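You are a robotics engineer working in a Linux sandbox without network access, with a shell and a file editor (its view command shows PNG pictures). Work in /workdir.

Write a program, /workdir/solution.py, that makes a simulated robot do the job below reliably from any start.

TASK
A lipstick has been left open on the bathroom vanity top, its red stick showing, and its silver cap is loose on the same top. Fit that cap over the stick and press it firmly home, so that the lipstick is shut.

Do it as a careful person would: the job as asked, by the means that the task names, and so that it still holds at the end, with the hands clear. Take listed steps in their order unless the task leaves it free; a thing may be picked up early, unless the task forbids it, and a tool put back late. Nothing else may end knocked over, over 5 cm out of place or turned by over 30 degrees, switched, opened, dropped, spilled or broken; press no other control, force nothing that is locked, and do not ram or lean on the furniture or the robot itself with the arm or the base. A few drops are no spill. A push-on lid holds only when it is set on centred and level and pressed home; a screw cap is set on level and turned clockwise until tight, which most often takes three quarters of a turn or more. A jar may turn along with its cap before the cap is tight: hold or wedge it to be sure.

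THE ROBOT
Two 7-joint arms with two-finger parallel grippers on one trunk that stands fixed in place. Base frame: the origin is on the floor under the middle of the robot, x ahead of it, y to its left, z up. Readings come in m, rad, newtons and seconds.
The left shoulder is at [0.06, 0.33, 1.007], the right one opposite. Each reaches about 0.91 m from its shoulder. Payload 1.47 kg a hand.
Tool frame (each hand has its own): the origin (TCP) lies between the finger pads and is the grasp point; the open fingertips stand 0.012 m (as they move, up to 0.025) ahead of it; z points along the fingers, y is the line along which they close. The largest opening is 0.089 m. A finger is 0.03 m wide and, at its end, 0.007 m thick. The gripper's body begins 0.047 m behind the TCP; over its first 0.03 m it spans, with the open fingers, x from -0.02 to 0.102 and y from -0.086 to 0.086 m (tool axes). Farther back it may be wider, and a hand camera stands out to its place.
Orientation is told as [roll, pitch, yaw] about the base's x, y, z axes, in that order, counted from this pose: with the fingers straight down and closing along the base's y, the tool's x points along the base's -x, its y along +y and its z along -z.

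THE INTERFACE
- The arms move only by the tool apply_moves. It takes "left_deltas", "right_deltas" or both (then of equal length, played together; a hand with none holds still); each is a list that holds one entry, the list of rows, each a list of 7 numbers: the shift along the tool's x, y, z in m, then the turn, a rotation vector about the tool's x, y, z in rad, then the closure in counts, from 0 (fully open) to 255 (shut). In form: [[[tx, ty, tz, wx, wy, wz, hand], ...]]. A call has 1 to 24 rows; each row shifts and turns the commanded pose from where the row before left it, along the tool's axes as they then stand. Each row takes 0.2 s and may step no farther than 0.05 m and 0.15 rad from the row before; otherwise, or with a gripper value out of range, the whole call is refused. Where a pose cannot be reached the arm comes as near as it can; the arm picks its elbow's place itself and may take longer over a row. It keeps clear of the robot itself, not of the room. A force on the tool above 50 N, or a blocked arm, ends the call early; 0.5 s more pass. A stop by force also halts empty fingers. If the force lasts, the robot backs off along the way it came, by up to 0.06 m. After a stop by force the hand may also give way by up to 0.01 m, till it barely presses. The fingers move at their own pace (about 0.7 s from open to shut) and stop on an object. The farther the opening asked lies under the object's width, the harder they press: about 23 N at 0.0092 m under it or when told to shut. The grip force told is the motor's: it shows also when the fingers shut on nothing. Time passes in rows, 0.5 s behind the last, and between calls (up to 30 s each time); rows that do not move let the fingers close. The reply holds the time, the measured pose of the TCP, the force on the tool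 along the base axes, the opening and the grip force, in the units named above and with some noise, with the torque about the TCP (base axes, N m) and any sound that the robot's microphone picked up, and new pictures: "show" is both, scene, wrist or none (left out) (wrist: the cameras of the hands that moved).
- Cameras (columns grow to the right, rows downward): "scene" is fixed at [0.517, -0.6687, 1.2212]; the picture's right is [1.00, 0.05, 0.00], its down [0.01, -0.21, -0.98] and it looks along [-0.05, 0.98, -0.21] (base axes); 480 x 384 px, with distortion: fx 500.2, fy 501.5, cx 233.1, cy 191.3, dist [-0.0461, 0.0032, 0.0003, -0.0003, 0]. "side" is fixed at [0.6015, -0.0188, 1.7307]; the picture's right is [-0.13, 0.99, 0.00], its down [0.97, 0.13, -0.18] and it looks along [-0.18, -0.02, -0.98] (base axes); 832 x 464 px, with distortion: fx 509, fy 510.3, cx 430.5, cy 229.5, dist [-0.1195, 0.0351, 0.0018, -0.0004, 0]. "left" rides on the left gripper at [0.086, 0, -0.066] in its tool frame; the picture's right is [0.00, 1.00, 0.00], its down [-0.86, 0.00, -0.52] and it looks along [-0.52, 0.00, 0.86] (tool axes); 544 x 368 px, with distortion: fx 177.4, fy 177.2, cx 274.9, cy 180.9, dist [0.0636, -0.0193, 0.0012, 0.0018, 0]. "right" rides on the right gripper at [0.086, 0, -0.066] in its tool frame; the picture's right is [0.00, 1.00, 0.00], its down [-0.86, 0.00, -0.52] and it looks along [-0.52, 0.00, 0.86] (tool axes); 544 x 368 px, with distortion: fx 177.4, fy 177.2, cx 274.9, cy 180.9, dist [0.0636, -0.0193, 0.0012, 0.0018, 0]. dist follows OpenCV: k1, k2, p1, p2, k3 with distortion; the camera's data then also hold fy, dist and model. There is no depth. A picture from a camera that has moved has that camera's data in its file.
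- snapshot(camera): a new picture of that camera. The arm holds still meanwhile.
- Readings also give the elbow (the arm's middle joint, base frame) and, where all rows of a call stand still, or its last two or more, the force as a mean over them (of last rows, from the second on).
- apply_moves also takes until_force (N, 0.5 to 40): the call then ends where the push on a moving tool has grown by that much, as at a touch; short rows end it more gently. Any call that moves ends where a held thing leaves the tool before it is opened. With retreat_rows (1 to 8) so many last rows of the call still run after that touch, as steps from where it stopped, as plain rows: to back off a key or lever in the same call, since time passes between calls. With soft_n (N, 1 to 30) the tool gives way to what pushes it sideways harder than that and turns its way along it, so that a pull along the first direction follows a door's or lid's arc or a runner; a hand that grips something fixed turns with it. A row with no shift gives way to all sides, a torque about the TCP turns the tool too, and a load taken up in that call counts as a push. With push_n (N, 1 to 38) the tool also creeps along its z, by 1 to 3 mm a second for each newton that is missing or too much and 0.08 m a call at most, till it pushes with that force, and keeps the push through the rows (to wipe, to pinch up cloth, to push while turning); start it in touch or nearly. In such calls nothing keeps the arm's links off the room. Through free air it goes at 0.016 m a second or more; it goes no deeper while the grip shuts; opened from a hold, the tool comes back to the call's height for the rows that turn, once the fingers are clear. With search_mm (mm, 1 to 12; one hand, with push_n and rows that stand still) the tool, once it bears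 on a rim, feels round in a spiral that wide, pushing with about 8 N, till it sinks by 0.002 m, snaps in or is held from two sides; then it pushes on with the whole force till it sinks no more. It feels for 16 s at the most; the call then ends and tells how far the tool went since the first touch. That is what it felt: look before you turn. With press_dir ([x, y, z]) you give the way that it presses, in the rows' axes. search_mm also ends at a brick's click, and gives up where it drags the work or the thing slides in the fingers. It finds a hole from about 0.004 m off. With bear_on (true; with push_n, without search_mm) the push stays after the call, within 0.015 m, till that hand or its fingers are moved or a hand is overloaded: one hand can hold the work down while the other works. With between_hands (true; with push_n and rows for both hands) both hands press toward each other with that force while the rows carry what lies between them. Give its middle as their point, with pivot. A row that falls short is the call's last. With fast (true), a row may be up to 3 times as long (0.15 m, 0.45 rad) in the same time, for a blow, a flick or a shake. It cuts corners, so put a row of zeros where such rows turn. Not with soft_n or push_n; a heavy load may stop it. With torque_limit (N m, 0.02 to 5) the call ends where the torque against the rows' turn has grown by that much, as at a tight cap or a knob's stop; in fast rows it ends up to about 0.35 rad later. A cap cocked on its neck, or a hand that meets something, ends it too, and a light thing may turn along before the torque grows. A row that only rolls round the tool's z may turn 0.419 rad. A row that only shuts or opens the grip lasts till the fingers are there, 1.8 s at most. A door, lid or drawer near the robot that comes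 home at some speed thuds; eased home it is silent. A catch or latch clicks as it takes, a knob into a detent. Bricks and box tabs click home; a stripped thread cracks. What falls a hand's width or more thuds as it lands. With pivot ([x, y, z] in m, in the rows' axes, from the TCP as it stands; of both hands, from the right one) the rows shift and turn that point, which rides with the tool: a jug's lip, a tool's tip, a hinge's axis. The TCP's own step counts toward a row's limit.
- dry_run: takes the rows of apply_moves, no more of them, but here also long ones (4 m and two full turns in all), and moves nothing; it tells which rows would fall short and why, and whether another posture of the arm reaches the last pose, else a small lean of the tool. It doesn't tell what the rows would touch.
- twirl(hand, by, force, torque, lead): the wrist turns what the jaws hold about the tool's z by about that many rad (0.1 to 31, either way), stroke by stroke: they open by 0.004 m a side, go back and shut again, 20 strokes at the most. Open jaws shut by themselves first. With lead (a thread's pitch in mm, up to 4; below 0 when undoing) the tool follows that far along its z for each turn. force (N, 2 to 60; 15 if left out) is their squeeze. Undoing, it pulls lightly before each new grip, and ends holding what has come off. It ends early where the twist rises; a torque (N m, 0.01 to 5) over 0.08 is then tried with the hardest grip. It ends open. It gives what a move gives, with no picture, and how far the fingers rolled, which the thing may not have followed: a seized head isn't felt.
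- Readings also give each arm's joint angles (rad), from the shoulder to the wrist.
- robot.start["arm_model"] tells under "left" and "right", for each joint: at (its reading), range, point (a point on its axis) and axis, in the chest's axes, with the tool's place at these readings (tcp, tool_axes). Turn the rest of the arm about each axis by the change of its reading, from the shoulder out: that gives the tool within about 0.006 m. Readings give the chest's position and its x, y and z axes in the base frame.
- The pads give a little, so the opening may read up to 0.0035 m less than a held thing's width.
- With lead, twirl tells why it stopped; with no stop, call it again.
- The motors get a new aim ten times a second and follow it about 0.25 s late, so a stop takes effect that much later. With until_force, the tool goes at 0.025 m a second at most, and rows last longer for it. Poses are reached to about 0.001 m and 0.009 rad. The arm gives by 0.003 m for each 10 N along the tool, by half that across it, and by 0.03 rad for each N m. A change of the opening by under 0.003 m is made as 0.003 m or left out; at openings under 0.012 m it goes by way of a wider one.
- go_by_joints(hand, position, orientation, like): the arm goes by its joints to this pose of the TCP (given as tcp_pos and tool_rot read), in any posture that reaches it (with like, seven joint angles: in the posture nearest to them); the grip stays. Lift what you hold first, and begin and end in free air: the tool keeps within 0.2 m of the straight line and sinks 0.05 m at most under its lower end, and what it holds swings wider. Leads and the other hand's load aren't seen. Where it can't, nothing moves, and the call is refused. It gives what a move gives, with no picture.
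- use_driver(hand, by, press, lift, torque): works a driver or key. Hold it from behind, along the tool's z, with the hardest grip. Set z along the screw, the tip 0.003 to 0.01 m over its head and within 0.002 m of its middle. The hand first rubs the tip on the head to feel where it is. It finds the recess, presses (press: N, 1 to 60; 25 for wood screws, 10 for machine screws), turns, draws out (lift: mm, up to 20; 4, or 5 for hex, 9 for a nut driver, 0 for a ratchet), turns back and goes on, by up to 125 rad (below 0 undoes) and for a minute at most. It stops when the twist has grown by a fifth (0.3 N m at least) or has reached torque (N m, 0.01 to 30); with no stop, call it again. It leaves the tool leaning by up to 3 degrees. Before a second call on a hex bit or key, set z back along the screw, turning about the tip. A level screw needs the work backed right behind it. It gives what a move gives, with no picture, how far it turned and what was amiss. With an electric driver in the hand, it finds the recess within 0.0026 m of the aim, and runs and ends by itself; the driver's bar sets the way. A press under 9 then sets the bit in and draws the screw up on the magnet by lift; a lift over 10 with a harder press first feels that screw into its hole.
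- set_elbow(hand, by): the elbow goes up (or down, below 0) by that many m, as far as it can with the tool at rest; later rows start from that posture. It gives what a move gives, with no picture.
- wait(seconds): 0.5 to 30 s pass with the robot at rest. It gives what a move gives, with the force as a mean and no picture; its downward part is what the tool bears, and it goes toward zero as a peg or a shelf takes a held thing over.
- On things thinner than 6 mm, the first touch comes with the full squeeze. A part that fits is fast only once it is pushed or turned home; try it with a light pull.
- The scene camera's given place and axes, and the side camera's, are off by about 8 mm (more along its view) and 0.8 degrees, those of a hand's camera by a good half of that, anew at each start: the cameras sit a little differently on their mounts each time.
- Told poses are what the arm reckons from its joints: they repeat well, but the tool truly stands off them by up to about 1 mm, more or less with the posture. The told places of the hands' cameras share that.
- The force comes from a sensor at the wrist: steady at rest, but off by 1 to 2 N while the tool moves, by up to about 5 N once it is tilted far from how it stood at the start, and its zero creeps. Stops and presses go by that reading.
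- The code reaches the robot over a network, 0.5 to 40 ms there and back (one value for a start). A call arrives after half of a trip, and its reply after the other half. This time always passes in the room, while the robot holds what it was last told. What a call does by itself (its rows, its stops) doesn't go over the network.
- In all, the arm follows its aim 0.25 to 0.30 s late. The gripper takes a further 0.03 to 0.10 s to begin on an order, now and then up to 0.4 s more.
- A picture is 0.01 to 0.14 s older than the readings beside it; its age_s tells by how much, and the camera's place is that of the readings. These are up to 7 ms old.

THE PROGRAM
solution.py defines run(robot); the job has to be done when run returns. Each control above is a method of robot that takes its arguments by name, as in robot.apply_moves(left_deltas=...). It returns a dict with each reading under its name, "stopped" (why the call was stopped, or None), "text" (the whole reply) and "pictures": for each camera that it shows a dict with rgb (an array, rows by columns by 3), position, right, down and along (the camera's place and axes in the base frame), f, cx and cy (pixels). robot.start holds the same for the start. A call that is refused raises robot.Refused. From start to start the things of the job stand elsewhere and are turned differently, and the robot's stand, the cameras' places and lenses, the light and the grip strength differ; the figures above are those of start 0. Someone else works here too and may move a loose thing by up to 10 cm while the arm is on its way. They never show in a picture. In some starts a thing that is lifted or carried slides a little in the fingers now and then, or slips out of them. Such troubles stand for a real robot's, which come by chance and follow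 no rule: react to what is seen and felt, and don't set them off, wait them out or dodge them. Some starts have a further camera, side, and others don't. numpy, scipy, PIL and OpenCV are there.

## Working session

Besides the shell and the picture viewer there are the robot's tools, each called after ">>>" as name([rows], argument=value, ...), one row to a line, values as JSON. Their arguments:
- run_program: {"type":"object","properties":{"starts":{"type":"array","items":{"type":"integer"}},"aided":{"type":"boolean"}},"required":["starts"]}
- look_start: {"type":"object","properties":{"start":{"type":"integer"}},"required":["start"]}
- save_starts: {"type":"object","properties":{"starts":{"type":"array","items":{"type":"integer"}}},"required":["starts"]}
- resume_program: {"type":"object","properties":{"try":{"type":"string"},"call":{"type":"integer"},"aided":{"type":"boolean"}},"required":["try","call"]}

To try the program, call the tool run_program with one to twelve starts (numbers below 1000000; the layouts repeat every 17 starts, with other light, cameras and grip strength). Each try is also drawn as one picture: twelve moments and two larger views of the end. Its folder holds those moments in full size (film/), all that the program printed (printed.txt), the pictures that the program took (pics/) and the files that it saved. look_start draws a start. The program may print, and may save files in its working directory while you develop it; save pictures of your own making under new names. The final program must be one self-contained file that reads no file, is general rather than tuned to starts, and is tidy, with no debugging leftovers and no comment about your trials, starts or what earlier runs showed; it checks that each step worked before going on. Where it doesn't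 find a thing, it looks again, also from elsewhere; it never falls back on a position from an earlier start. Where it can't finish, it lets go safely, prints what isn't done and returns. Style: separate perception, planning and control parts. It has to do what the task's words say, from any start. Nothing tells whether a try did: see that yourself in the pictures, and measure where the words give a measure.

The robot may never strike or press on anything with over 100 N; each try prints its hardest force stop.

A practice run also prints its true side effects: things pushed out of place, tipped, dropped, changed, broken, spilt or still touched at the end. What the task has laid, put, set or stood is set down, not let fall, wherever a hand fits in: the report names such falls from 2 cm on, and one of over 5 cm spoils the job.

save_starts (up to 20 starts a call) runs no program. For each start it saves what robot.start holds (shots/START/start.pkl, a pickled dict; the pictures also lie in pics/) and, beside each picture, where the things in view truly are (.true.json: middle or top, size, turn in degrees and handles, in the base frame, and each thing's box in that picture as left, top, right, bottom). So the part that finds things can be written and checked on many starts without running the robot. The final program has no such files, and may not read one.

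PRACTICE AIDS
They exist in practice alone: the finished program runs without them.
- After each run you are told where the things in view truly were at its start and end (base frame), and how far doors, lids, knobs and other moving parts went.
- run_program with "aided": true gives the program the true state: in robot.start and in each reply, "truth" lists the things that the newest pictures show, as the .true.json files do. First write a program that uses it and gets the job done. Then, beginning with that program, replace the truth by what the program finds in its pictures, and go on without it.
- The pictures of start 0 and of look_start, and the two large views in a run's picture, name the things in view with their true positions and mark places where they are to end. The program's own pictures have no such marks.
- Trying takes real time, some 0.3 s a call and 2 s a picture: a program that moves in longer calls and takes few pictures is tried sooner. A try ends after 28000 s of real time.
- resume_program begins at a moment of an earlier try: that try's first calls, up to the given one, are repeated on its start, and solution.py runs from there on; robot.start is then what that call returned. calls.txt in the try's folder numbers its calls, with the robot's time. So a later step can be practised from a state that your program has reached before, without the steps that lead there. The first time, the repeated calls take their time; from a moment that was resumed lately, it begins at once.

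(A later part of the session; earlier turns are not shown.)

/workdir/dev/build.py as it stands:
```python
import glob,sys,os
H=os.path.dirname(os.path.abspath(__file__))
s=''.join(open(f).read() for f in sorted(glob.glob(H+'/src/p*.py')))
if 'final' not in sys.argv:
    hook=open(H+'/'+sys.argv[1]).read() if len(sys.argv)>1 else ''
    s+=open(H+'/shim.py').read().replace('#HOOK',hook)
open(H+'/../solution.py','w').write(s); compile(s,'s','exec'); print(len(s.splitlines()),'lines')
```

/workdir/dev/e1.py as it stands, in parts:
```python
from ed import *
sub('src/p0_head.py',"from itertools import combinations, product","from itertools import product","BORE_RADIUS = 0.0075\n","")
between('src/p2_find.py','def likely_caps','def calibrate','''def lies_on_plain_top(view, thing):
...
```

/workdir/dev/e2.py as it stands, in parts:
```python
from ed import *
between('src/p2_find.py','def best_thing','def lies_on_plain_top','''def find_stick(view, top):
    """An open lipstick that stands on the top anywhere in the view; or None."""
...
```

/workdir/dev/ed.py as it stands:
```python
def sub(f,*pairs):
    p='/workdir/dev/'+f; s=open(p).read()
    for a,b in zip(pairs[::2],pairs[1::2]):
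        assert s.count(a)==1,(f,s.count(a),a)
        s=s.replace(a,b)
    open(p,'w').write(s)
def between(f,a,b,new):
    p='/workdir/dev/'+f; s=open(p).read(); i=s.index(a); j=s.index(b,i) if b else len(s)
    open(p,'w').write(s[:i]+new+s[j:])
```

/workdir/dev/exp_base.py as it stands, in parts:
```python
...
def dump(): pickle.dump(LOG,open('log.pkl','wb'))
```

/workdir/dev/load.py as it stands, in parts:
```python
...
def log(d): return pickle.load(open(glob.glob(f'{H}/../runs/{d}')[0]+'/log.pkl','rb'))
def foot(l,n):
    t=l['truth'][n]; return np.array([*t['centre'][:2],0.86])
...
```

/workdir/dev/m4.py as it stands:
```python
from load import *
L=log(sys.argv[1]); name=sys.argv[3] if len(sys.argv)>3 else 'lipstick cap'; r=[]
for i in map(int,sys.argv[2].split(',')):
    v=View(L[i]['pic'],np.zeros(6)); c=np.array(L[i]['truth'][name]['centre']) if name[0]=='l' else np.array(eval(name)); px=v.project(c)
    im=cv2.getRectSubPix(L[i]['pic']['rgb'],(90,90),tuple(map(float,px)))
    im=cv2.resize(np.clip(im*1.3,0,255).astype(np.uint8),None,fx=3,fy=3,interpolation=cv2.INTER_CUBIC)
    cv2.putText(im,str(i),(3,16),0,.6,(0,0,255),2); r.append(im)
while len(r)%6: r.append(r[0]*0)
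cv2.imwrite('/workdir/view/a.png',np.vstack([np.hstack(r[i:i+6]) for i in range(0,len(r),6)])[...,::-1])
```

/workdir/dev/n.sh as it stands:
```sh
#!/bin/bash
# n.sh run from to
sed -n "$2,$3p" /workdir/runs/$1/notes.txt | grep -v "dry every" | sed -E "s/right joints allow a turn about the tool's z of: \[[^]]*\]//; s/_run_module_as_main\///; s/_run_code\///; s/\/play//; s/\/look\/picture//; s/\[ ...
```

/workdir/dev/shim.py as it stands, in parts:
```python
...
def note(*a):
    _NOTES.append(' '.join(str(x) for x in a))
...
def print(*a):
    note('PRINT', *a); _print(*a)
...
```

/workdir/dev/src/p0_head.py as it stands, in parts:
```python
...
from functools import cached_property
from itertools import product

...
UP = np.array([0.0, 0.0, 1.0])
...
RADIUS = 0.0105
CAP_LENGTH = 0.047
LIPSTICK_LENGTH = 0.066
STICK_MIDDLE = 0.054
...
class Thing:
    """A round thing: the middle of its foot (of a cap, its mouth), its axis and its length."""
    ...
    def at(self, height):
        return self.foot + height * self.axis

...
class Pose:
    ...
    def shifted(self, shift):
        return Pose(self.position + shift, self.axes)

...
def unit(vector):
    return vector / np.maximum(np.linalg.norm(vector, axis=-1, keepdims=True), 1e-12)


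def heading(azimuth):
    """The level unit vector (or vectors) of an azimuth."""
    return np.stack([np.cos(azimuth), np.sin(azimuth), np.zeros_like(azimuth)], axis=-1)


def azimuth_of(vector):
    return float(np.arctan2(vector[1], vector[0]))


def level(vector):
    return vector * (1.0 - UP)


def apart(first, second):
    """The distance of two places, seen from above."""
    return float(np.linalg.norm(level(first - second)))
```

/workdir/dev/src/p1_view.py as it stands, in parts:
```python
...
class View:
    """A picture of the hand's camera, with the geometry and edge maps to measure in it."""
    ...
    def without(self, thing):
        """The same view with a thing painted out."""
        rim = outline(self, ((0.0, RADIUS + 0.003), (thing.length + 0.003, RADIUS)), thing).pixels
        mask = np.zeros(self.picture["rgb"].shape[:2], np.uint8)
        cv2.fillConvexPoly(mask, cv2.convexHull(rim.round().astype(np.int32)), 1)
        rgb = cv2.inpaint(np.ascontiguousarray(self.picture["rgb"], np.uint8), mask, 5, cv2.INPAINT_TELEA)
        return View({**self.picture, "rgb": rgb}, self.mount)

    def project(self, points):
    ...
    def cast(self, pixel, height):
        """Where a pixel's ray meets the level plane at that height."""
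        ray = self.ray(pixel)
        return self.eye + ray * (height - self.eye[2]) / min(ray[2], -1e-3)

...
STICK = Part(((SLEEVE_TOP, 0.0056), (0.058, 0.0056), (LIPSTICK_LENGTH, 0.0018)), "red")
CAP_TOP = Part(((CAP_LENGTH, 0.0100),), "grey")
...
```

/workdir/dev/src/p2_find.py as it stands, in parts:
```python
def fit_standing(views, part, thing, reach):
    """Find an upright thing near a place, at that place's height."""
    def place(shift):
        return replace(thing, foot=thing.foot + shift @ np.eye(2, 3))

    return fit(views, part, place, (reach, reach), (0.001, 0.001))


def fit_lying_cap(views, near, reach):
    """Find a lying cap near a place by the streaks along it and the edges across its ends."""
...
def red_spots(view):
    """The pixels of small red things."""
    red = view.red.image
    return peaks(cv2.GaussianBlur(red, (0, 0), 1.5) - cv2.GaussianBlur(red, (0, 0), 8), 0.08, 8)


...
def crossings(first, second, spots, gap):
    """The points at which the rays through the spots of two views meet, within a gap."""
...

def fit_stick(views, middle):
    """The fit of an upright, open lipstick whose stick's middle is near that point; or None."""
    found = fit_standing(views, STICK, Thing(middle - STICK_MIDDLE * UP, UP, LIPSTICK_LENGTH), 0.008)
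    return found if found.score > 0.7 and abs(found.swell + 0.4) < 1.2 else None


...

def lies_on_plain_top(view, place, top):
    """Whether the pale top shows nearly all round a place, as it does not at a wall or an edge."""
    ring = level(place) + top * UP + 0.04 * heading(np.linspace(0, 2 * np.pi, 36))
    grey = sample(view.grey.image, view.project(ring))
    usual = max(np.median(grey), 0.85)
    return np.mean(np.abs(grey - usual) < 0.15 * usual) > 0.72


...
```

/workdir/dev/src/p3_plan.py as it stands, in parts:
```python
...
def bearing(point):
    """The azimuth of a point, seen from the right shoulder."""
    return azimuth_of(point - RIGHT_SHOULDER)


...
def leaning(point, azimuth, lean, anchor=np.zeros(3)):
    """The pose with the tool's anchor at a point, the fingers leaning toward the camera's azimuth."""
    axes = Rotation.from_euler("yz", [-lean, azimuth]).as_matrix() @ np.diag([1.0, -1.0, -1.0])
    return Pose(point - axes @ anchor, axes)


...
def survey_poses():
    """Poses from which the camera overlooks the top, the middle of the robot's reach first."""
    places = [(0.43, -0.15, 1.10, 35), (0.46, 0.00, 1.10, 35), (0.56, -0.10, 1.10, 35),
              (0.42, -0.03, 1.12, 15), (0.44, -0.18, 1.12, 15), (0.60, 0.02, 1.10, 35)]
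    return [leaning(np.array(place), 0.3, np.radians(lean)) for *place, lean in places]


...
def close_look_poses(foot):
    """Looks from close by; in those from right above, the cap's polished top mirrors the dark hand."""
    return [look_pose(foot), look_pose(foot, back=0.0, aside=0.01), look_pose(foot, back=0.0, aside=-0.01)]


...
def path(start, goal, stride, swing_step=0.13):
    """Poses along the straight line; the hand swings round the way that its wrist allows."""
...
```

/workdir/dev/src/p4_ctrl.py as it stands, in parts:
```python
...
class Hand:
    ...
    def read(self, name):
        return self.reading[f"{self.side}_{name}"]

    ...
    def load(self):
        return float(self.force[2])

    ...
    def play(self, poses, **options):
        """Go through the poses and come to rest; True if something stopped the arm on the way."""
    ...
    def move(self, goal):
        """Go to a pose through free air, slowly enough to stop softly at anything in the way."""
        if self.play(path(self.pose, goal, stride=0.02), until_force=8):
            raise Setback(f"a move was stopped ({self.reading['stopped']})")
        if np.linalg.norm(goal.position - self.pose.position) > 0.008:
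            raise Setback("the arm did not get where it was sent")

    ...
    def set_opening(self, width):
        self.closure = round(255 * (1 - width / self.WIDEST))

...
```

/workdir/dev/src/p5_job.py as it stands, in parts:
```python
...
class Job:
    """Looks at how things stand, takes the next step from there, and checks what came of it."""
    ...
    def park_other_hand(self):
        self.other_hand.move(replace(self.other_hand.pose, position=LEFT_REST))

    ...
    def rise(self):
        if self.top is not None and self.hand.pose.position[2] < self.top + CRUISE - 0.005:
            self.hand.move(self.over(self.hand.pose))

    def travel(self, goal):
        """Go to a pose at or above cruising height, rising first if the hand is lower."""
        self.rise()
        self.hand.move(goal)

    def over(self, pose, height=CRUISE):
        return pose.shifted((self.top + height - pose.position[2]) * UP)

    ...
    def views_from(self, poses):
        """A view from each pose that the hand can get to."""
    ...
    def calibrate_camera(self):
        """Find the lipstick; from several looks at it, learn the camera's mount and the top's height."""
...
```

```bash
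cd /workdir/dev && n=$(grep -n "pick_up" ../runs/012_start14/notes.txt | head -1 | cut -d: -f1); ./n.sh 012_start14 $n 250 175 | sed -E 's/ el \[[^]]*\]//'
```

```text
    76.4 pick_up/travel/move [579.1   8.4 973.3] [0.004, 0.529, -2.557] F [-0.32, -0.38, -1.1] op 0.0464 0.1
    78.6 pick_up/move [578.    8.8 943.5] [-0.005, 0.52, -2.571] F [-0.19, -0.4, -1.08] op 0.0464 0.0
  pic 14 pick_up ('ick', [0.561, 0.149, 0.893], 0) ('cap', [0.58, 0.01, 0.883], 0)
= fit_standing T[578.93   8.68 858.37]^ s0.98 w-0.38
    81.6 pick_up/take/lower [579.6   7.8 898.6] [0.005, 0.524, -2.56] F [-0.3, -0.33, -1.23] op 0.0464 0.0
    83.2 pick_up/take/grip [579.7   7.8 898.8] [0.005, 0.524, -2.56] F [-0.33, -0.2, -1.22] op 0.0208 24.8
  pic 15 pick_up ('ick', [0.561, 0.149, 0.893], 0) ('cap', [0.581, 0.009, 0.884], 0)
= fit_held_top T[579.27   7.27 858.37]^ s0.61 w-0.29
    87.2 line_up/travel/rise/move [579.2   8.2 973. ] [0.005, 0.524, -2.56] F [-0.29, -0.46, -1.01] op 0.0208 24.9
    93.1 put_on/line_up/travel/move [531.4 120.4 974. ] [-0.002, 0.524, -2.375] F [-0.48, -0.03, -1.09] op 0.0208 24.9
  pic 16 put_on/line_up ('ick', [0.561, 0.149, 0.893], 0) ('cap', [0.532, 0.122, 0.959], 0)
= fit_held_top T[531.52 120.02 933.57][   1.21   -1.24 1000.  ] s0.65 w-0.29
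= fit_held_mouth T[531.64 120.13 933.57][ -1.38  -3.74 999.99] s0.96 w0.00
= measure_held_cap T[-20.24   0.43  35.  ][ 497.23   -0.   -867.62]
= fit_standing T[559.4  148.73 858.37]^ s0.96 w-1.20
= find_stick T[559.4  148.73 858.37]^
    94.7 put_on/line_up/move [540.9 131.5 973.7] [-0.002, 0.522, -2.384] F [-0.25, -0.11, -1.14] op 0.0208 25.0
  pic 17 put_on/line_up ('ick', [0.561, 0.149, 0.893], 0) ('cap', [0.542, 0.133, 0.958], 0)
= fit_standing T[559.56 148.39 858.37]^ s0.94 w-0.94
    96.8 put_on/line_up/move [560.3 148.7 973.6] [0.0, 0.52, -2.375] F [-0.22, 0.14, -1.47] op 0.0208 24.9
  pic 18 put_on/line_up/has_slid ('ick', [0.561, 0.149, 0.893], 0) ('cap', [0.561, 0.15, 0.958], 0)
= fit_held_top T[560.25 148.33 933.17][   0.29    0.28 1000.  ] s0.65 w-0.29
    98.0 put_on/slide_on/press/step [559.  149.1 971.8] [0.0, 0.522, -2.375] F [-0.56, -0.24, -1.53] op 0.0208 24.8
    99.2 put_on/slide_on/press/step [559.4 148.3 969.6] [0.0, 0.52, -2.375] F [-0.51, -0.16, -1.5] op 0.0208 25.0
   100.3 put_on/slide_on/press/step [558.8 149.3 968.5] [0.0, 0.52, -2.375] F [-0.39, -0.2, -1.19] op 0.0208 25.0
   101.5 put_on/slide_on/press/step [559.4 148.2 966.9] [0.0, 0.522, -2.384] F [-0.46, -0.03, -1.09] op 0.0208 25.0
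   102.7 put_on/slide_on/press/step [559.6 148.8 964.6] [0.0, 0.522, -2.384] F [-0.48, -0.2, -1.19] op 0.0208 24.7
   103.8 put_on/slide_on/press/step [559.5 148.8 962.5] [0.0, 0.522, -2.373] F [-0.49, -0.3, -1.36] op 0.0208 24.5
   105.0 put_on/slide_on/press/step [559.6 148.9 960.4] [0.0, 0.52, -2.373] F [-0.33, 0.02, -1.3] op 0.0208 25.0
   106.2 put_on/slide_on/press/step [559.2 148.3 958.8] [0.0, 0.522, -2.375] F [-0.43, -0.21, -1.26] op 0.0208 25.1
   107.3 put_on/slide_on/press/step [559.1 148.7 956.7] [-0.002, 0.513, -2.384] F [-0.35, -0.31, -1.19] op 0.0208 25.1
   108.5 put_on/slide_on/press/step [559.6 149.1 955.5] [0.0, 0.52, -2.382] F [-0.56, -0.19, -0.95] op 0.0208 25.3
   109.7 put_on/slide_on/press/step [559.  148.4 953.7] [0.0, 0.52, -2.374] F [-0.64, -0.2, -1.14] op 0.0208 24.9
   110.8 put_on/slide_on/press/step [559.7 149.1 951.8] [0.0, 0.52, -2.374] F [-0.52, -0.1, -1.13] op 0.0208 24.8
   112.0 put_on/slide_on/press/step [559.  148.7 950.1] [0.0, 0.52, -2.382] F [-0.47, -0.22, -1.27] op 0.0208 24.7
   113.2 put_on/slide_on/press/step [559.  148.5 948.6] [0.0, 0.52, -2.382] F [-0.33, -0.27, -0.99] op 0.0208 25.2
   114.3 put_on/slide_on/press/step [559.6 148.9 946.5] [0.0, 0.52, -2.382] F [-0.49, -0.13, -1.19] op 0.0208 24.0
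   115.5 put_on/slide_on/press/step [559.6 149.1 944.8] [0.0, 0.52, -2.374] F [-0.25, -0.05, -1.22] op 0.0208 24.8
   116.7 put_on/slide_on/press/step [559.1 148.5 944.3] [0.002, 0.524, -2.374] F [0.28, -0.18, 0.94] op 0.0208 24.3
   117.8 put_on/slide_on/ease/step [559.1 148.7 945. ] [0.0, 0.52, -2.374] F [-0.36, 0.04, -1.04] op 0.0208 24.7
   119.0 put_on/slide_on/move [559.1 148.1 950.6] [0.0, 0.52, -2.374] F [-0.33, -0.25, -1.17] op 0.0208 24.5
  pic 19 put_on/slide_on/has_slid ('ick', [0.561, 0.149, 0.893], 0) ('cap', [0.56, 0.149, 0.935], 0)
= fit_held_top T[558.99 147.92 910.17][   0.29    0.28 1000.  ] s0.64 w-0.29
   120.2 put_on/slide_on/press/step [559.5 149.6 948.2] [0.0, 0.52, -2.374] F [-0.31, -0.28, -1.17] op 0.0208 25.0
   121.4 put_on/slide_on/press/step [560.2 148.9 946.5] [0.0, 0.52, -2.382] F [-0.4, -0.08, -1.2] op 0.0208 24.9
   122.5 put_on/slide_on/press/step [559.8 149.6 945.4] [0.0, 0.52, -2.382] F [-0.53, -0.31, -0.95] op 0.0208 24.7
   123.7 put_on/slide_on/press/step [560.3 149.2 944.9] [0.0, 0.522, -2.374] F [-0.9, -0.13, 0.99] op 0.0208 25.3
   124.9 put_on/slide_on/ease/step [559.9 149.  945.7] [0.0, 0.52, -2.374] F [-0.43, -0.31, -1.13] op 0.0208 24.8
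   126.0 put_on/slide_on/move [560.1 149.2 950.6] [0.0, 0.522, -2.374] F [-0.43, -0.13, -1.3] op 0.0208 25.0
  pic 20 put_on/slide_on/has_slid ('ick', [0.561, 0.149, 0.893], 0) ('cap', [0.561, 0.15, 0.935], 0)
= fit_held_top T[559.75 148.49 910.17][  -1.15   -1.11 1000.  ] s0.65 w-0.29
   127.3 put_on/slide_on/press/step [558.7 149.2 948.8] [0.0, 0.52, -2.374] F [-0.37, -0.12, -1.39] op 0.0208 24.6
   128.4 put_on/slide_on/press/step [558.6 149.3 946.4] [0.0, 0.52, -2.382] F [-0.41, -0.36, -1.14] op 0.0208 24.7
   129.6 put_on/slide_on/press/step [558.8 149.4 945. ] [0.0, 0.52, -2.382] F [-0.48, -0.43, -0.99] op 0.0208 24.9
   130.8 put_on/slide_on/press/step [558.9 149.4 944.9] [0.0, 0.522, -2.374] F [-0.38, -0.29, 0.29] op 0.0208 24.4
   131.9 put_on/slide_on/press/step [558.9 149.5 944.9] [0.002, 0.523, -2.374] F [-1.03, -1.01, 3.34] op 0.0208 25.1
   133.1 put_on/slide_on/ease/step [558.9 149.2 945. ] [0.0, 0.52, -2.373] F [-0.46, 0.07, 0.38] op 0.0208 25.3
   134.3 put_on/slide_on/ease/step [558.7 148.9 945.9] [0.0, 0.52, -2.373] F [-0.39, -0.12, -1.18] op 0.0208 24.8
   135.4 put_on/slide_on/move [558.7 148.9 951.2] [0.0, 0.52, -2.373] F [-0.76, -0.13, -1.19] op 0.0208 24.9
  pic 21 put_on/slide_on/has_slid ('ick', [0.561, 0.149, 0.893], 0) ('cap', [0.559, 0.15, 0.936], 0)
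= fit_held_top T[558.23 148.23 910.77][   0.29    0.28 1000.  ] s0.65 w-0.29
   136.7 put_on/slide_on/press/step [558.6 148.8 949.7] [0.0, 0.52, -2.382] F [-0.38, -0.09, -1.14] op 0.0208 25.1
   137.8 put_on/slide_on/press/step [559.1 148.  947.4] [0.0, 0.52, -2.382] F [-0.42, -0.02, -0.95] op 0.0208 25.0
   139.0 put_on/slide_on/press/step [558.8 148.5 946.5] [0.0, 0.52, -2.382] F [-0.62, -0.14, -1.33] op 0.0208 24.8
   140.2 put_on/slide_on/press/step [558.9 148.7 944.8] [0.0, 0.52, -2.374] F [-0.18, -0.17, -0.77] op 0.0208 24.9
   141.3 put_on/slide_on/press/step [558.7 147.4 944.4] [0.0, 0.524, -2.374] F [0.0, 0.21, 1.34] op 0.0208 24.5
   142.5 put_on/slide_on/ease/step [558.9 147.5 945.2] [0.0, 0.52, -2.374] F [-0.35, -0.08, -0.76] op 0.0208 24.7
   143.7 put_on/slide_on/move [558.8 147.6 950.1] [0.0, 0.52, -2.374] F [-0.54, -0.48, -1.19] op 0.0208 24.6
  pic 22 put_on/slide_on/has_slid ('ick', [0.561, 0.149, 0.893], 0) ('cap', [0.56, 0.149, 0.935], 0)
= fit_held_top T[558.56 147.25 909.67][   0.29    0.28 1000.  ] s0.66 w-0.29
   144.9 put_on/slide_on/press/step [559.6 148.2 948.2] [0.0, 0.52, -2.374] F [-0.54, -0.16, -1.24] op 0.0208 25.1
   146.1 put_on/slide_on/press/step [559.6 148.2 946.6] [0.0, 0.52, -2.382] F [-0.5, -0.16, -1.25] op 0.0208 24.8
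   147.2 put_on/slide_on/press/step [559.7 148.6 944.5] [0.0, 0.52, -2.382] F [-0.59, -0.07, -1.36] op 0.0208 25.0
   148.4 put_on/slide_on/press/step [559.5 147.1 942.8] [0.0, 0.52, -2.382] F [-0.4, -0.3, -1.08] op 0.0208 24.3
   149.6 put_on/slide_on/press/step [559.8 148.4 941.1] [0.0, 0.52, -2.373] F [-0.54, -0.09, -1.16] op 0.0208 24.5
   150.7 put_on/slide_on/press/step [560.1 148.1 938.9] [0.0, 0.52, -2.373] F [-0.72, -0.14, -1.29] op 0.0208 24.6
   151.9 put_on/slide_on/press/step [560.  148.1 937.9] [0.0, 0.52, -2.382] F [-0.35, -0.15, -1.46] op 0.0208 25.3
   153.0 put_on/slide_on/press/step [560.  147.9 936. ] [0.0, 0.52, -2.382] F [-0.66, -0.31, -1.4] op 0.0208 24.8
   154.2 put_on/slide_on/press/step [559.8 148.4 934. ] [0.0, 0.522, -2.373] F [-0.28, -0.08, -1.18] op 0.0208 24.7
   155.4 put_on/slide_on/press/step [559.9 148.8 932.2] [0.0, 0.522, -2.373] F [-0.6, -0.21, -1.29] op 0.0208 24.4
   156.5 put_on/slide_on/press/step [560.  148.2 930.7] [0.0, 0.522, -2.383] F [-0.54, -0.2, -1.28] op 0.0208 25.1
   157.7 put_on/slide_on/press/step [559.5 148.2 928.2] [0.0, 0.522, -2.383] F [-0.59, -0.22, -1.24] op 0.0208 25.0
   158.9 put_on/slide_on/press/step [559.8 147.6 926.9] [0.0, 0.522, -2.374] F [-0.42, -0.14, -1.21] op 0.0208 25.3
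   160.0 put_on/slide_on/press/step [559.9 147.8 926.4] [0.0, 0.522, -2.374] F [-0.69, -0.36, 1.08] op 0.0208 24.9
   161.2 put_on/press/step [559.9 148.  926.4] [0.0, 0.523, -2.374] F [-1.14, -0.86, 3.06] op 0.0208 24.4
   162.4 put_on/press/step [559.7 148.  926.4] [0.0, 0.527, -2.374] F [-0.75, -0.57, 4.72] op 0.0208 24.7
   163.5 put_on/press/step [559.8 147.9 926.3] [0.0, 0.53, -2.374] F [-1.53, -0.59, 6.6] op 0.0208 24.8
   164.7 put_on/press/step [559.6 147.8 925.1] [0.0, 0.521, -2.373] F [-1.87, -1.53, 8.26] op 0.0208 25.4 heard: snap
   165.9 put_on/press/step [559.6 147.9 925.1] [0.0, 0.524, -2.374] F [-2.3, -1.38, 9.28] op 0.0208 25.1
   167.0 put_on/press/step [559.6 147.8 925.1] [0.0, 0.525, -2.374] F [-1.95, -1.24, 11.16] op 0.0208 24.8
   168.2 put_on/press/step [559.6 147.9 925.1] [0.0, 0.525, -2.374] F [-1.8, -1.28, 13.18] op 0.0208 25.0
   169.4 put_on/press/step [559.7 147.9 925.1] [0.0, 0.527, -2.374] F [-2.56, -2.19, 15.46] op 0.0208 24.8
   170.5 put_on/ease/step [559.6 147.7 925.1] [-0.001, 0.531, -2.374] F [-0.26, 1.12, 11.28] op 0.0208 25.1
   171.7 put_on/ease/step [559.5 147.6 925.1] [-0.001, 0.531, -2.375] F [1.25, 1.89, 7.61] op 0.0208 24.4
   172.9 put_on/ease/step [559.4 147.7 925.1] [0.003, 0.52, -2.381] F [0.89, 1.38, 4.92] op 0.0208 24.6
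   174.0 put_on/ease/step [559.5 147.4 925.1] [0.0, 0.52, -2.372] F [-0.06, 0.93, 2.44] op 0.0208 25.0
   175.2 put_on/ease/step [559.3 147.3 925.2] [0.002, 0.513, -2.371] F [-0.39, 0.06, -0.3] op 0.0208 24.9
   176.8 put_on/release/grip [559.4 147.2 925.5] [0.002, 0.513, -2.371] F [-0.48, -0.16, -1.08] op 0.0408 0.1
   179.7 put_on/release/rise/move [559.6 146.9 973.1] [0.002, 0.513, -2.371] F [-0.52, -0.16, -1.4] op 0.0408 0.0
   182.2 find_capped_lipstick/move [530.1 121.2 973. ] [0.003, 0.522, -2.381] F [-0.55, -0.25, -1.19] op 0.0888 0.1
  pic 23 find_capped_lipstick ('ick', [0.56, 0.148, 0.893], 0) ('cap', [0.56, 0.148, 0.91], 0)
   184.9 find_capped_lipstick/move [552.9 155.2 973.9] [-0.005, 0.529, -2.384] F [-0.49, -0.16, -1.27] op 0.0888 0.0
  pic 24 find_capped_lipstick ('ick', [0.56, 0.148, 0.893], 0) ('cap', [0.56, 0.148, 0.91], 0)
   186.7 find_capped_lipstick/move [565.9 141.2 973.6] [0.004, 0.52, -2.37] F [-0.64, -0.21, -1.25] op 0.0888 0.0
  pic 25 find_capped_lipstick ('ick', [0.56, 0.148, 0.893], 0) ('cap', [0.56, 0.148, 0.91], 0)
= find_stick None
= find_stick None
= find_stick None
= fit_standing T[558.63 146.13 884.37]^ s0.98 w-0.22
   201.7 withdraw/travel/move [ 430.8 -150.  1099. ] [-0.002, 0.611, -2.843] F [-0.37, -0.61, -0.71] op 0.0888 0.1
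PRINT Done: the cap is on the lipstick and pressed home.
```

```bash
cd /workdir/dev && cat > hook_tip.py <<'E'
def _real(robot):
    job = Job(robot); job.park_other_hand(); job.calibrate_camera()
    pickle.dump((job.mount, job.top), open('cal.pkl', 'wb'))
    seed = int(abs(job.lipstick.foot[0] * 1e5)) % 1000
    az = np.random.default_rng(seed).uniform(-2.2, 2.2) + 0.5
    note('push azimuth', az)
    tip = job.lipstick.at(0.043)
    pose = leaning(tip - 0.035 * heading(az), bearing(tip), np.radians(30), np.array([0, 0, .02]))
    job.hand.set_opening(0); job.travel(job.over(pose)); job.hand.move(pose)
    job.hand.play(path(job.hand.pose, pose.shifted(0.045 * heading(az)), 0.02)); job.rise()
    list(job.views_from(survey_poses()[:3]))
    c = np.array(_T['lipstick']['centre']); c[2] = job.top
    list(job.views_from(close_look_poses(c)))
    note(_T['lipstick'])
E
python build.py hook_tip.py; python m4.py 012_start15 18,19,20,23,24,25,26,29,30,31,32
```

```text
1245 lines
```

>>> run_program(starts=[17,18,22,25,27], aided=true)

```text
start 17: the program ran to its end; ended at 97 s after 51 calls; force stops 0; side effects: lipstick red was pushed out of place; picture: runs/013_start17/film.png
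truly, at the start (base frame, m): lipstick middle [0.668, 0.058, 0.893], turned -74.0 degrees; lipstick cap middle [0.58, -0.09, 0.883], turned -90.0 degrees; vanity light switch middle [0.706, 0.233, 1.196], turned to -0.0 degrees (shut 0.0, open 44.0); exhaust fan switch middle [0.754, 0.233, 1.196], turned to -0.0 degrees (shut 0.0, open 44.0)
truly, at the end (base frame, m): lipstick middle [0.703, 0.092, 0.87], turned -46.0 degrees; lipstick cap middle [0.58, -0.09, 0.883], turned -90.0 degrees; hand soap bottle middle [0.932, -0.03, 0.934], turned 145.0 degrees; hand soap bottle pump middle [0.938, -0.022, 1.039], slid to -0.0 (shut 0.0, open 0.008); vanity light switch middle [0.706, 0.233, 1.196], turned to -0.0 degrees (shut 0.0, open 44.0); exhaust fan switch middle [0.754, 0.233, 1.196], turned to -0.0 degrees (shut 0.0, open 44.0); left vanity drawer middle [0.626, 0.097, 0.706], slid to 0.0 (shut 0.0, open 0.328)
truly, parts that move: vanity light switch turns from 0 (shut) to 44 (open) degrees: -0 at the start, -0 to -0 on the way, -0 at the end; exhaust fan switch turns from 0 (shut) to 44 (open) degrees: -0 at the start, -0 to -0 on the way, -0 at the end; left tip-out tray turns from 0 (shut) to 40 (open) degrees: -0 at the start, -0 to -0 on the way, -0 at the end; left vanity drawer slides from 0 (shut) to 328 (open) mm: 0 at the start, 0 to 0 on the way, 0 at the end; hand soap bottle pump slides from 0 (shut) to 8 (open) mm: -0 at the start, -0 to -0 on the way, -0 at the end
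pics 15 t 96.9 real 224

start 18: the program ran to its end; ended at 95 s after 51 calls; force stops 0; side effects: lipstick red was pushed out of place; picture: runs/013_start18/film.png
truly, at the start (base frame, m): lipstick middle [0.643, 0.064, 0.893], turned -170.0 degrees; vanity light switch middle [0.706, 0.283, 1.196], turned to -0.0 degrees (shut 0.0, open 44.0); lipstick cap middle [0.58, -0.04, 0.883], turned -90.0 degrees; exhaust fan switch middle [0.754, 0.283, 1.196], turned to -0.0 degrees (shut 0.0, open 44.0)
truly, at the end (base frame, m): lipstick middle [0.614, 0.103, 0.87], turned -143.0 degrees; lipstick cap middle [0.58, -0.04, 0.883], turned -90.0 degrees; left vanity drawer middle [0.626, 0.146, 0.706], slid to 0.0 (shut 0.0, open 0.328); hand soap bottle middle [0.911, 0.072, 0.934], turned 145.0 degrees; vanity light switch middle [0.706, 0.283, 1.196], turned to -0.0 degrees (shut 0.0, open 44.0); hand soap bottle pump middle [0.917, 0.08, 1.039], slid to -0.0 (shut 0.0, open 0.008); exhaust fan switch middle [0.754, 0.283, 1.196], turned to -0.0 degrees (shut 0.0, open 44.0); left tip-out tray middle [0.473, -0.223, 0.717], turned to -0.0 degrees (shut 0.0, open 40.0)
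truly, parts that move: vanity light switch turns from 0 (shut) to 44 (open) degrees: -0 at the start, -0 to -0 on the way, -0 at the end; exhaust fan switch turns from 0 (shut) to 44 (open) degrees: -0 at the start, -0 to -0 on the way, -0 at the end; left tip-out tray turns from 0 (shut) to 40 (open) degrees: -0 at the start, -0 to -0 on the way, -0 at the end; hand soap bottle pump slides from 0 (shut) to 8 (open) mm: -0 at the start, -0 to -0 on the way, -0 at the end; left vanity drawer slides from 0 (shut) to 328 (open) mm: 0 at the start, 0 to 0 on the way, 0 at the end
pics 15 t 94.8 real 223

start 22: the program ran to its end; ended at 94 s after 51 calls; force stops 0; side effects: lipstick red was pushed out of place; picture: runs/013_start22/film.png
truly, at the start (base frame, m): lipstick middle [0.613, 0.077, 0.893], turned 136.0 degrees; lipstick cap middle [0.58, -0.04, 0.883], turned -90.0 degrees; vanity light switch middle [0.706, 0.283, 1.196], turned to -0.0 degrees (shut 0.0, open 44.0); exhaust fan switch middle [0.754, 0.283, 1.196], turned to -0.0 degrees (shut 0.0, open 44.0)
truly, at the end (base frame, m): lipstick middle [0.603, 0.123, 0.87], turned -169.0 degrees; lipstick cap middle [0.58, -0.04, 0.883], turned -90.0 degrees; left vanity drawer middle [0.626, 0.146, 0.706], slid to 0.0 (shut 0.0, open 0.328); hand soap bottle middle [0.871, 0.072, 0.934], turned 145.0 degrees; vanity light switch middle [0.706, 0.283, 1.196], turned to -0.0 degrees (shut 0.0, open 44.0); exhaust fan switch middle [0.754, 0.283, 1.196], turned to -0.0 degrees (shut 0.0, open 44.0); left tip-out tray middle [0.473, -0.223, 0.717], turned to -0.0 degrees (shut 0.0, open 40.0)
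truly, parts that move: vanity light switch turns from 0 (shut) to 44 (open) degrees: -0 at the start, -0 to -0 on the way, -0 at the end; exhaust fan switch turns from 0 (shut) to 44 (open) degrees: -0 at the start, -0 to -0 on the way, -0 at the end; left tip-out tray turns from 0 (shut) to 40 (open) degrees: -0 at the start, -0 to -0 on the way, -0 at the end; left vanity drawer slides from 0 (shut) to 328 (open) mm: 0 at the start, 0 to 0 on the way, 0 at the end
pics 15 t 94.2 real 221

start 25: the program ran to its end; ended at 97 s after 51 calls; force stops 0; side effects: lipstick red was pushed out of place; picture: runs/013_start25/film.png
truly, at the start (base frame, m): lipstick middle [0.671, 0.048, 0.893], turned 61.0 degrees; lipstick cap middle [0.53, 0.01, 0.883], turned -90.0 degrees; vanity light switch middle [0.656, 0.333, 1.196], turned to -0.0 degrees (shut 0.0, open 44.0); exhaust fan switch middle [0.704, 0.333, 1.196], turned to -0.0 degrees (shut 0.0, open 44.0); left tip-out tray middle [0.423, -0.173, 0.717], turned to -0.0 degrees (shut 0.0, open 40.0)
truly, at the end (base frame, m): lipstick middle [0.726, 0.046, 0.87], turned 87.0 degrees; hand soap bottle middle [0.882, 0.065, 0.934], turned 145.0 degrees; hand soap bottle pump middle [0.888, 0.073, 1.039], slid to -0.0 (shut 0.0, open 0.008); lipstick cap middle [0.53, 0.01, 0.883], turned -90.0 degrees; left vanity drawer middle [0.576, 0.196, 0.706], slid to 0.0 (shut 0.0, open 0.328); exhaust fan switch middle [0.704, 0.333, 1.196], turned to -0.0 degrees (shut 0.0, open 44.0); vanity light switch middle [0.656, 0.333, 1.196], turned to -0.0 degrees (shut 0.0, open 44.0); faucet lever middle [0.878, -0.385, 1.017], turned to -0.0 degrees (shut 0.0, open 25.0)
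truly, parts that move: vanity light switch turns from 0 (shut) to 44 (open) degrees: -0 at the start, -0 to -0 on the way, -0 at the end; exhaust fan switch turns from 0 (shut) to 44 (open) degrees: -0 at the start, -0 to -0 on the way, -0 at the end; left tip-out tray turns from 0 (shut) to 40 (open) degrees: -0 at the start, -0 to -0 on the way, -0 at the end; hand soap bottle pump slides from 0 (shut) to 8 (open) mm: -0 at the start, -0 to -0 on the way, -0 at the end; left vanity drawer slides from 0 (shut) to 328 (open) mm: 0 at the start, 0 to 0 on the way, 0 at the end; faucet lever turns from 0 (shut) to 25 (open) degrees: -0 at the start, -0 to -0 on the way, -0 at the end
pics 15 t 96.6 real 218

start 27: the program ran to its end; ended at 95 s after 51 calls; force stops 0; side effects: lipstick red was pushed out of place; picture: runs/013_start27/film.png
truly, at the start (base frame, m): lipstick middle [0.637, 0.057, 0.893], turned 101.0 degrees; lipstick cap middle [0.58, -0.04, 0.883], turned -90.0 degrees
truly, at the end (base frame, m): lipstick middle [0.674, 0.023, 0.87], turned 52.0 degrees; lipstick cap middle [0.58, -0.04, 0.883], turned -90.0 degrees; hand soap bottle middle [0.932, 0.03, 0.934], turned 145.0 degrees; hand soap bottle pump middle [0.938, 0.038, 1.039], slid to -0.0 (shut 0.0, open 0.008); left vanity drawer middle [0.626, 0.146, 0.706], slid to 0.0 (shut 0.0, open 0.328); left tip-out tray middle [0.473, -0.223, 0.717], turned to -0.0 degrees (shut 0.0, open 40.0)
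truly, parts that move: left tip-out tray turns from 0 (shut) to 40 (open) degrees: -0 at the start, -0 to -0 on the way, -0 at the end; hand soap bottle pump slides from 0 (shut) to 8 (open) mm: -0 at the start, -0 to -0 on the way, -0 at the end; left vanity drawer slides from 0 (shut) to 328 (open) mm: 0 at the start, 0 to 0 on the way, 0 at the end
pics 15 t 94.9 real 218
```

View /workdir/view/a.png

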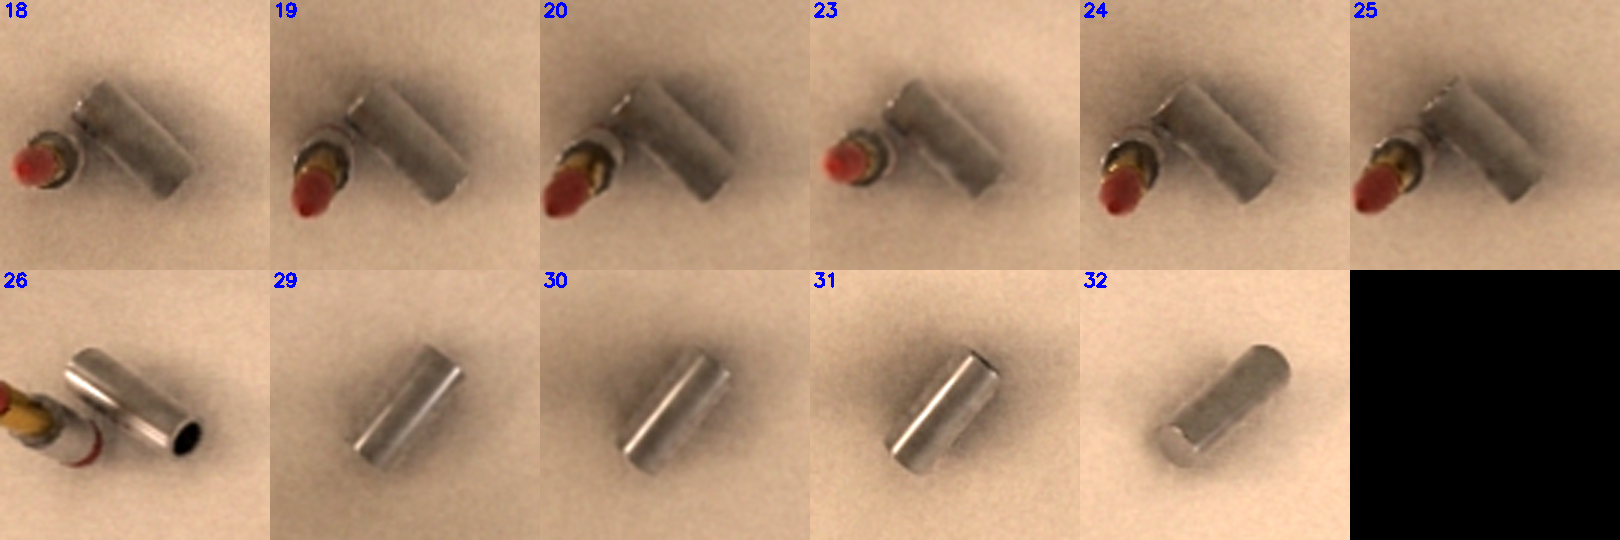

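```bash
cd /workdir/dev && tail -qn1 ../runs/013_start*/notes.txt | cut -c1-300; cat > m6.py <<'E'
from load import *
r=[]
for d in sorted(glob.glob('../runs/013_start*')):
    L=log(os.path.basename(d)); m,top=pickle.load(open(d+'/cal.pkl','rb'))
    for l in L[-6:]:
        v=View(l['pic'],m); px=v.project(np.array(l['truth']['lipstick']['centre']))
        im=cv2.getRectSubPix(l['pic']['rgb'],(84,70),tuple(map(float,px)))
        r.append(cv2.resize(np.clip(im*1.2,0,255).astype(np.uint8),None,fx=3,fy=3,interpolation=cv2.INTER_CUBIC))
cv2.imwrite('/workdir/view/a.png',np.vstack([np.hstack(r[i:i+6]) for i in range(0,len(r),6)])[...,::-1])
E
python m6.py
```

```text
{'name': 'lipstick', 'centre': [0.703, 0.092, 0.87], 'size': [0.021, 0.021, 0.066], 'yaw': -46.0, 'tilt': 90, 'foot_top_z': [0.856, 0.885]}
{'name': 'lipstick', 'centre': [0.614, 0.103, 0.87], 'size': [0.021, 0.021, 0.066], 'yaw': -143.0, 'tilt': 90, 'foot_top_z': [0.856, 0.885]}
{'name': 'lipstick', 'centre': [0.603, 0.123, 0.87], 'size': [0.021, 0.021, 0.066], 'yaw': -169.0, 'tilt': 90, 'foot_top_z': [0.856, 0.885]}
{'name': 'lipstick', 'centre': [0.726, 0.046, 0.87], 'size': [0.021, 0.021, 0.066], 'yaw': 87.0, 'tilt': 90, 'foot_top_z': [0.856, 0.885]}
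{'name': 'lipstick', 'centre': [0.674, 0.023, 0.87], 'size': [0.021, 0.021, 0.066], 'yaw': 52.0, 'tilt': 90, 'foot_top_z': [0.857, 0.884]}
```

View /workdir/view/a.png

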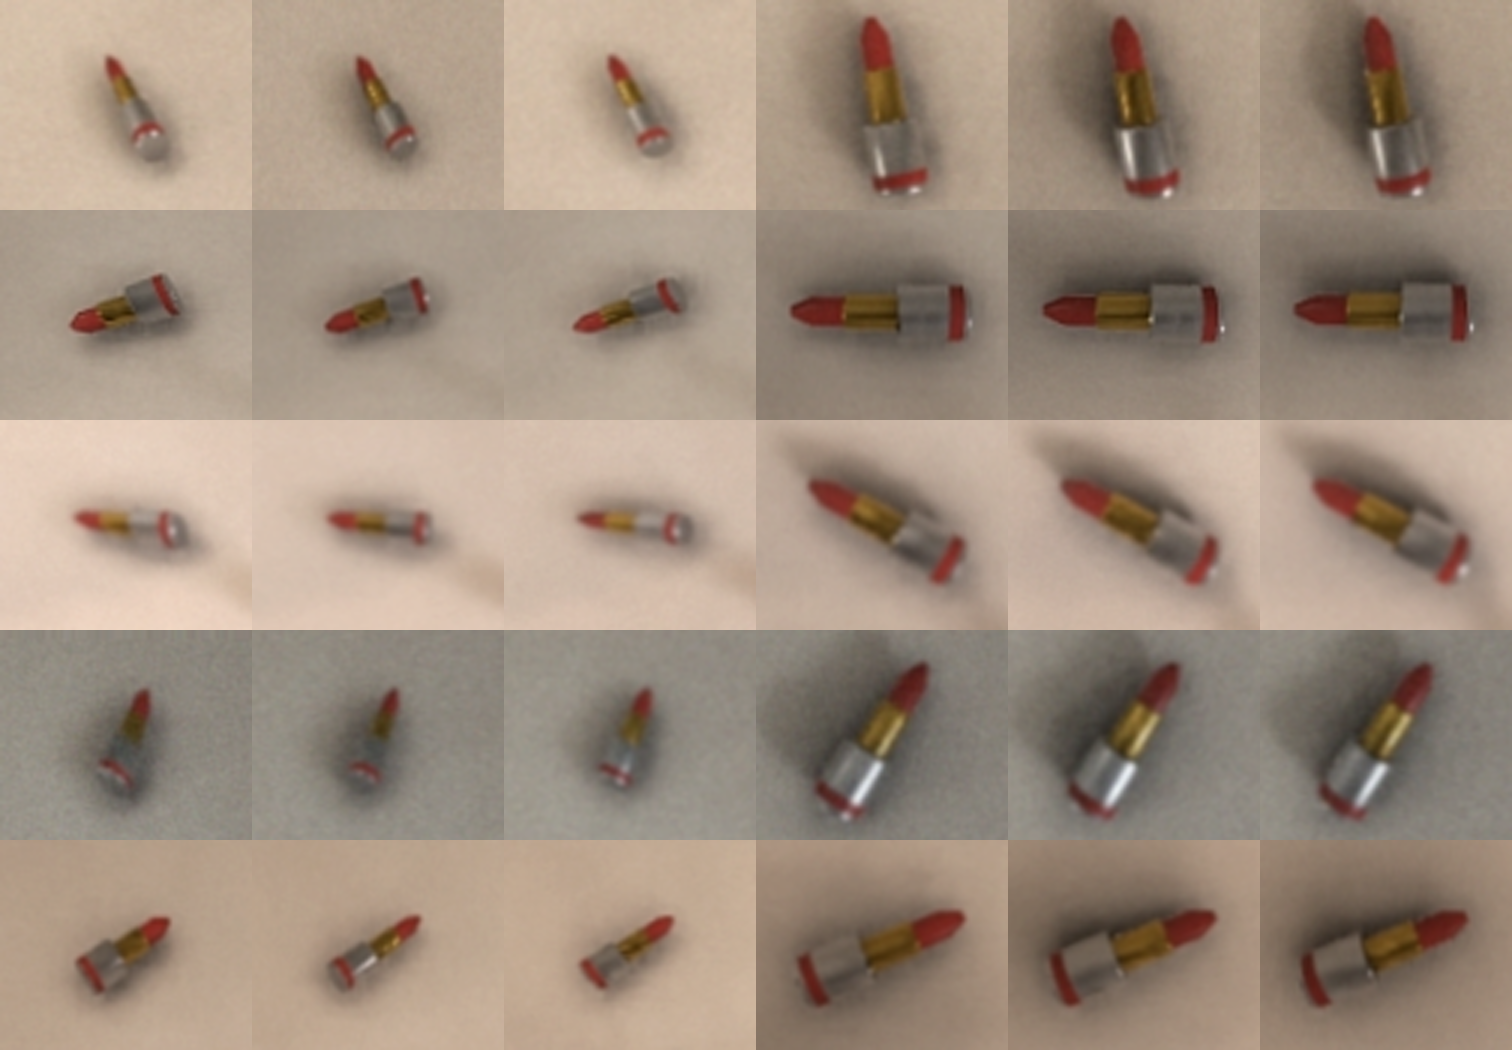

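```bash
cd /workdir/dev && sed -i 's/fit_standing/fit_shifted/g' src/*.py shim.py && cat > e3.py <<'E'
from ed import *
sub('src/p0_head.py',"from itertools import product","from itertools import permutations, product")
sub('src/p2_find.py','''"""Find an upright thing near a place, at that place's height."""''','''"""Find a thing near where it is thought to be, keeping its height and its axis."""''')
between('src/p2_find.py','def fit_stick','def lies_on_plain_top','''def standing_lipstick(stick):
    """The upright lipstick whose stick has its middle at that point."""
    return Thing(stick - STICK_MIDDLE * UP, UP, LIPSTICK_LENGTH)


def fit_stick(views, guesses):
    """The open lipstick that the views show best near one of the guesses; or None."""
    fits = [fit_shifted(views, STICK, guess, 0.008) for guess in guesses]
    fits = [each for each in fits if each.score > 0.7 and abs(each.swell + 0.4) < 1.2]
    return max(fits, key=lambda each: each.score).thing if fits else None


def find_stick(view, top):
    """An open lipstick that stands on the top anywhere in the view; or None."""
    sticks = [view.cast(pixel, top + STICK_MIDDLE) for pixel in red_spots(view)]
    return fit_stick([view], map(standing_lipstick, sticks))


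def triangulate_stick(first, second):
    """An open lipstick that stands at whatever height and shows in both views; or None.

    Its foot is red as well, so the highest match is the stick.
    """
    for point in sorted(crossings(first, second, red_spots, 0.015), key=lambda point: -point[2]):
        found = [fit_stick([view], [standing_lipstick(point)]) for view in (first, second)]
        if all(found):
            return found[-1]
    return None


def locate_lipstick(first, second, top):
    """The open lipstick on the top, standing or tipped over, as two views show it; or None."""
    points = list(crossings(first, second, red_spots, 0.008))
    guesses = [standing_lipstick(level(point) + (top + STICK_MIDDLE) * UP)
               for point in points if abs(point[2] - top - STICK_MIDDLE) < 0.015]
    low = [level(point) + (top + RADIUS) * UP for point in points if abs(point[2] - top - RADIUS) < 0.02]
    for stick, foot in permutations(low, 2):
        if abs(apart(stick, foot) - STICK_MIDDLE) < 0.012:
            axis = unit(stick - foot)
            guesses.append(Thing(stick - STICK_MIDDLE * axis, axis, LIPSTICK_LENGTH))
    return fit_stick([first, second], guesses)


''')
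E
python e3.py && cat > t10.py <<'E'
from load import *
import re
for d in sorted(glob.glob('../runs/013_start*')):
    L=log(os.path.basename(d)); m,top=pickle.load(open(d+'/cal.pkl','rb')); V=[View(l['pic'],m) for l in L[-6:]]; T=L[-1]['truth']['lipstick']
    print(d[8:],'yaw',T['yaw'],'as standing',[find_stick(v,top) is not None for v in V])
    for a,b in ((0,1),(1,2),(0,2),(3,5)):
        t=locate_lipstick(V[a],V[b],top)
        print('    ',a,b,t and ((t.middle-T['centre'])*1e3,round(np.degrees(azimuth_of(t.axis))),t.stands))
for r in sorted(glob.glob('../runs/01[012]_*')):
    L=log(os.path.basename(r)); t=open(r+'/notes.txt').read()
    g=re.search(r'= calibrate \(\[(.*?)\], \[(.*?)\]',t); m=np.array(g[1].split(),float)/1e3; top=float(g[2].split()[2])/1e3-STICK_MIDDLE
    f=locate_lipstick(View(L[0]['pic'],m),View(L[1]['pic'],m),top); print(r[8:],f and (f.middle-L[0]['truth']['lipstick']['centre'])*1e3,end='; ')
    ids=[i for i,l in enumerate(L) if 'inspect' in l['stack']]
    for k in range(0,len(ids)-2,3):
        if ids[k+2]-ids[k]!=2 or k>12: continue
        l=L[ids[k]]; c=foot(l,'lipstick cap'); c[2]=top; V=[View(L[i]['pic'],m).without(Thing(foot(l,'lipstick'),UP,.066)) for i in ids[k:k+3]]
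        print('[tilt %d st %.2f ly %.2f]'%(l['truth']['lipstick cap']['tilt'],fit_shifted(V,CAP_TOP,Thing(c,UP,CAP_LENGTH),.025).score,fit_lying_cap(V,c+RADIUS*UP,.025).score),end=' ')
    print()
E
python t10.py
```

```text
013_start17 yaw -46.0 as standing [False, True, True, True, True, True]
     0 1 None
     1 2 (array([ 6.72,  1.29, -0.33]), 45, np.False_)
     0 2 None
     3 5 (array([ 1.81, -1.25, -0.33]), 45, np.False_)
013_start18 yaw -143.0 as standing [True, True, True, True, True, True]
     0 1 (array([-0.55,  0.97,  1.13]), 121, np.False_)
     1 2 (array([0.29, 1.3 , 1.13]), 123, np.False_)
     0 2 (array([-0.88,  2.4 ,  1.13]), 123, np.False_)
     3 5 (array([-1.74,  0.99,  1.13]), 121, np.False_)
013_start22 yaw -169.0 as standing [False, True, True, True, True, True]
     0 1 (array([-0.92,  2.26, -0.63]), 98, np.False_)
     1 2 (array([-0.66,  2.32, -0.63]), 99, np.False_)
     0 2 None
     3 5 (array([-1.19, -0.24, -0.63]), 96, np.False_)
013_start25 yaw 87.0 as standing [False, True, True, True, True, True]
     0 1 (array([ 5.5 , -3.11, -1.04]), 1, np.False_)
     1 2 (array([ 3.19, -2.09, -1.04]), 0, np.False_)
     0 2 (array([ 2.97, -1.71, -1.04]), -3, np.False_)
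     3 5 (array([-0.77, -0.24, -1.04]), -2, np.False_)
013_start27 yaw 52.0 as standing [True, True, True, True, False, False]
     0 1 (array([ 0.64, -0.42, -2.29]), -40, np.False_)
     1 2 (array([-0.71, -0.28, -2.29]), -38, np.False_)
     0 2 (array([-0.34,  0.26, -2.29]), -40, np.False_)
     3 5 None
010_start0 [ 1.59 -1.48 -1.78]; [tilt 0 st 0.71 ly 0.27] 
010_start1 [ 0.17 -0.99 -1.54]; 
010_start2 [-0.74  0.74 -2.21]; [tilt 0 st 0.97 ly 0.20] 
010_start3 [ 0.85 -1.58 -1.44]; [tilt 0 st 0.72 ly 0.19] 
011_start1 [-0.66 -1.19 -1.52]; [tilt 0 st 0.91 ly 0.20] 
011_start10 [ 0.88 -0.29 -0.71]; [tilt 0 st 0.96 ly 0.17] 
011_start11 [ 0.12 -0.49 -0.62]; [tilt 90 st 0.27 ly 0.96] [tilt 90 st 0.32 ly 0.68] [tilt 90 st 0.25 ly 1.08] [tilt 90 st 0.29 ly 1.05] [tilt 90 st 0.30 ly 1.05] 
011_start12 [-1.36  1.66 -0.55]; 
011_start4 [-0.79 -1.15 -1.11]; [tilt 0 st 0.96 ly 0.19] 
011_start5 [ 0.97 -0.39 -1.36]; [tilt 0 st 0.95 ly 0.17] 
011_start6 [ 0.86  0.82 -1.23]; [tilt 0 st 0.96 ly 0.21] 
011_start7 None; [tilt 0 st 0.90 ly 0.20] 
011_start8 [ 0.    0.02 -0.73]; [tilt 0 st 0.94 ly 0.18] 
011_start9 [ 1.    3.96 -0.75]; [tilt 0 st 0.89 ly 0.17] 
012_start11 [ 0.11 -1.43 -0.12]; [tilt 0 st 0.94 ly 0.23] 
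012_start12 [ 1.26 -0.47 -0.86]; [tilt 0 st 0.96 ly 0.19] 
012_start13 [-1.69  1.19 -2.16]; [tilt 0 st 0.92 ly 0.20] 
012_start14 [-0.48  0.81 -1.63]; [tilt 0 st 0.97 ly 0.20] 
012_start15 [-0.76 -1.01 -1.8 ]; [tilt 0 st 0.97 ly 0.21] [tilt 90 st 0.48 ly 0.47] [tilt 90 st 0.46 ly 0.49] [tilt 90 st 0.31 ly 0.63] [tilt 0 st 0.98 ly 0.19] 
012_start16 [ 2.17 -1.57 -0.4 ]; [tilt 0 st 0.95 ly 0.20] 
012_start7 None; [tilt 0 st 0.91 ly 0.19] 
```

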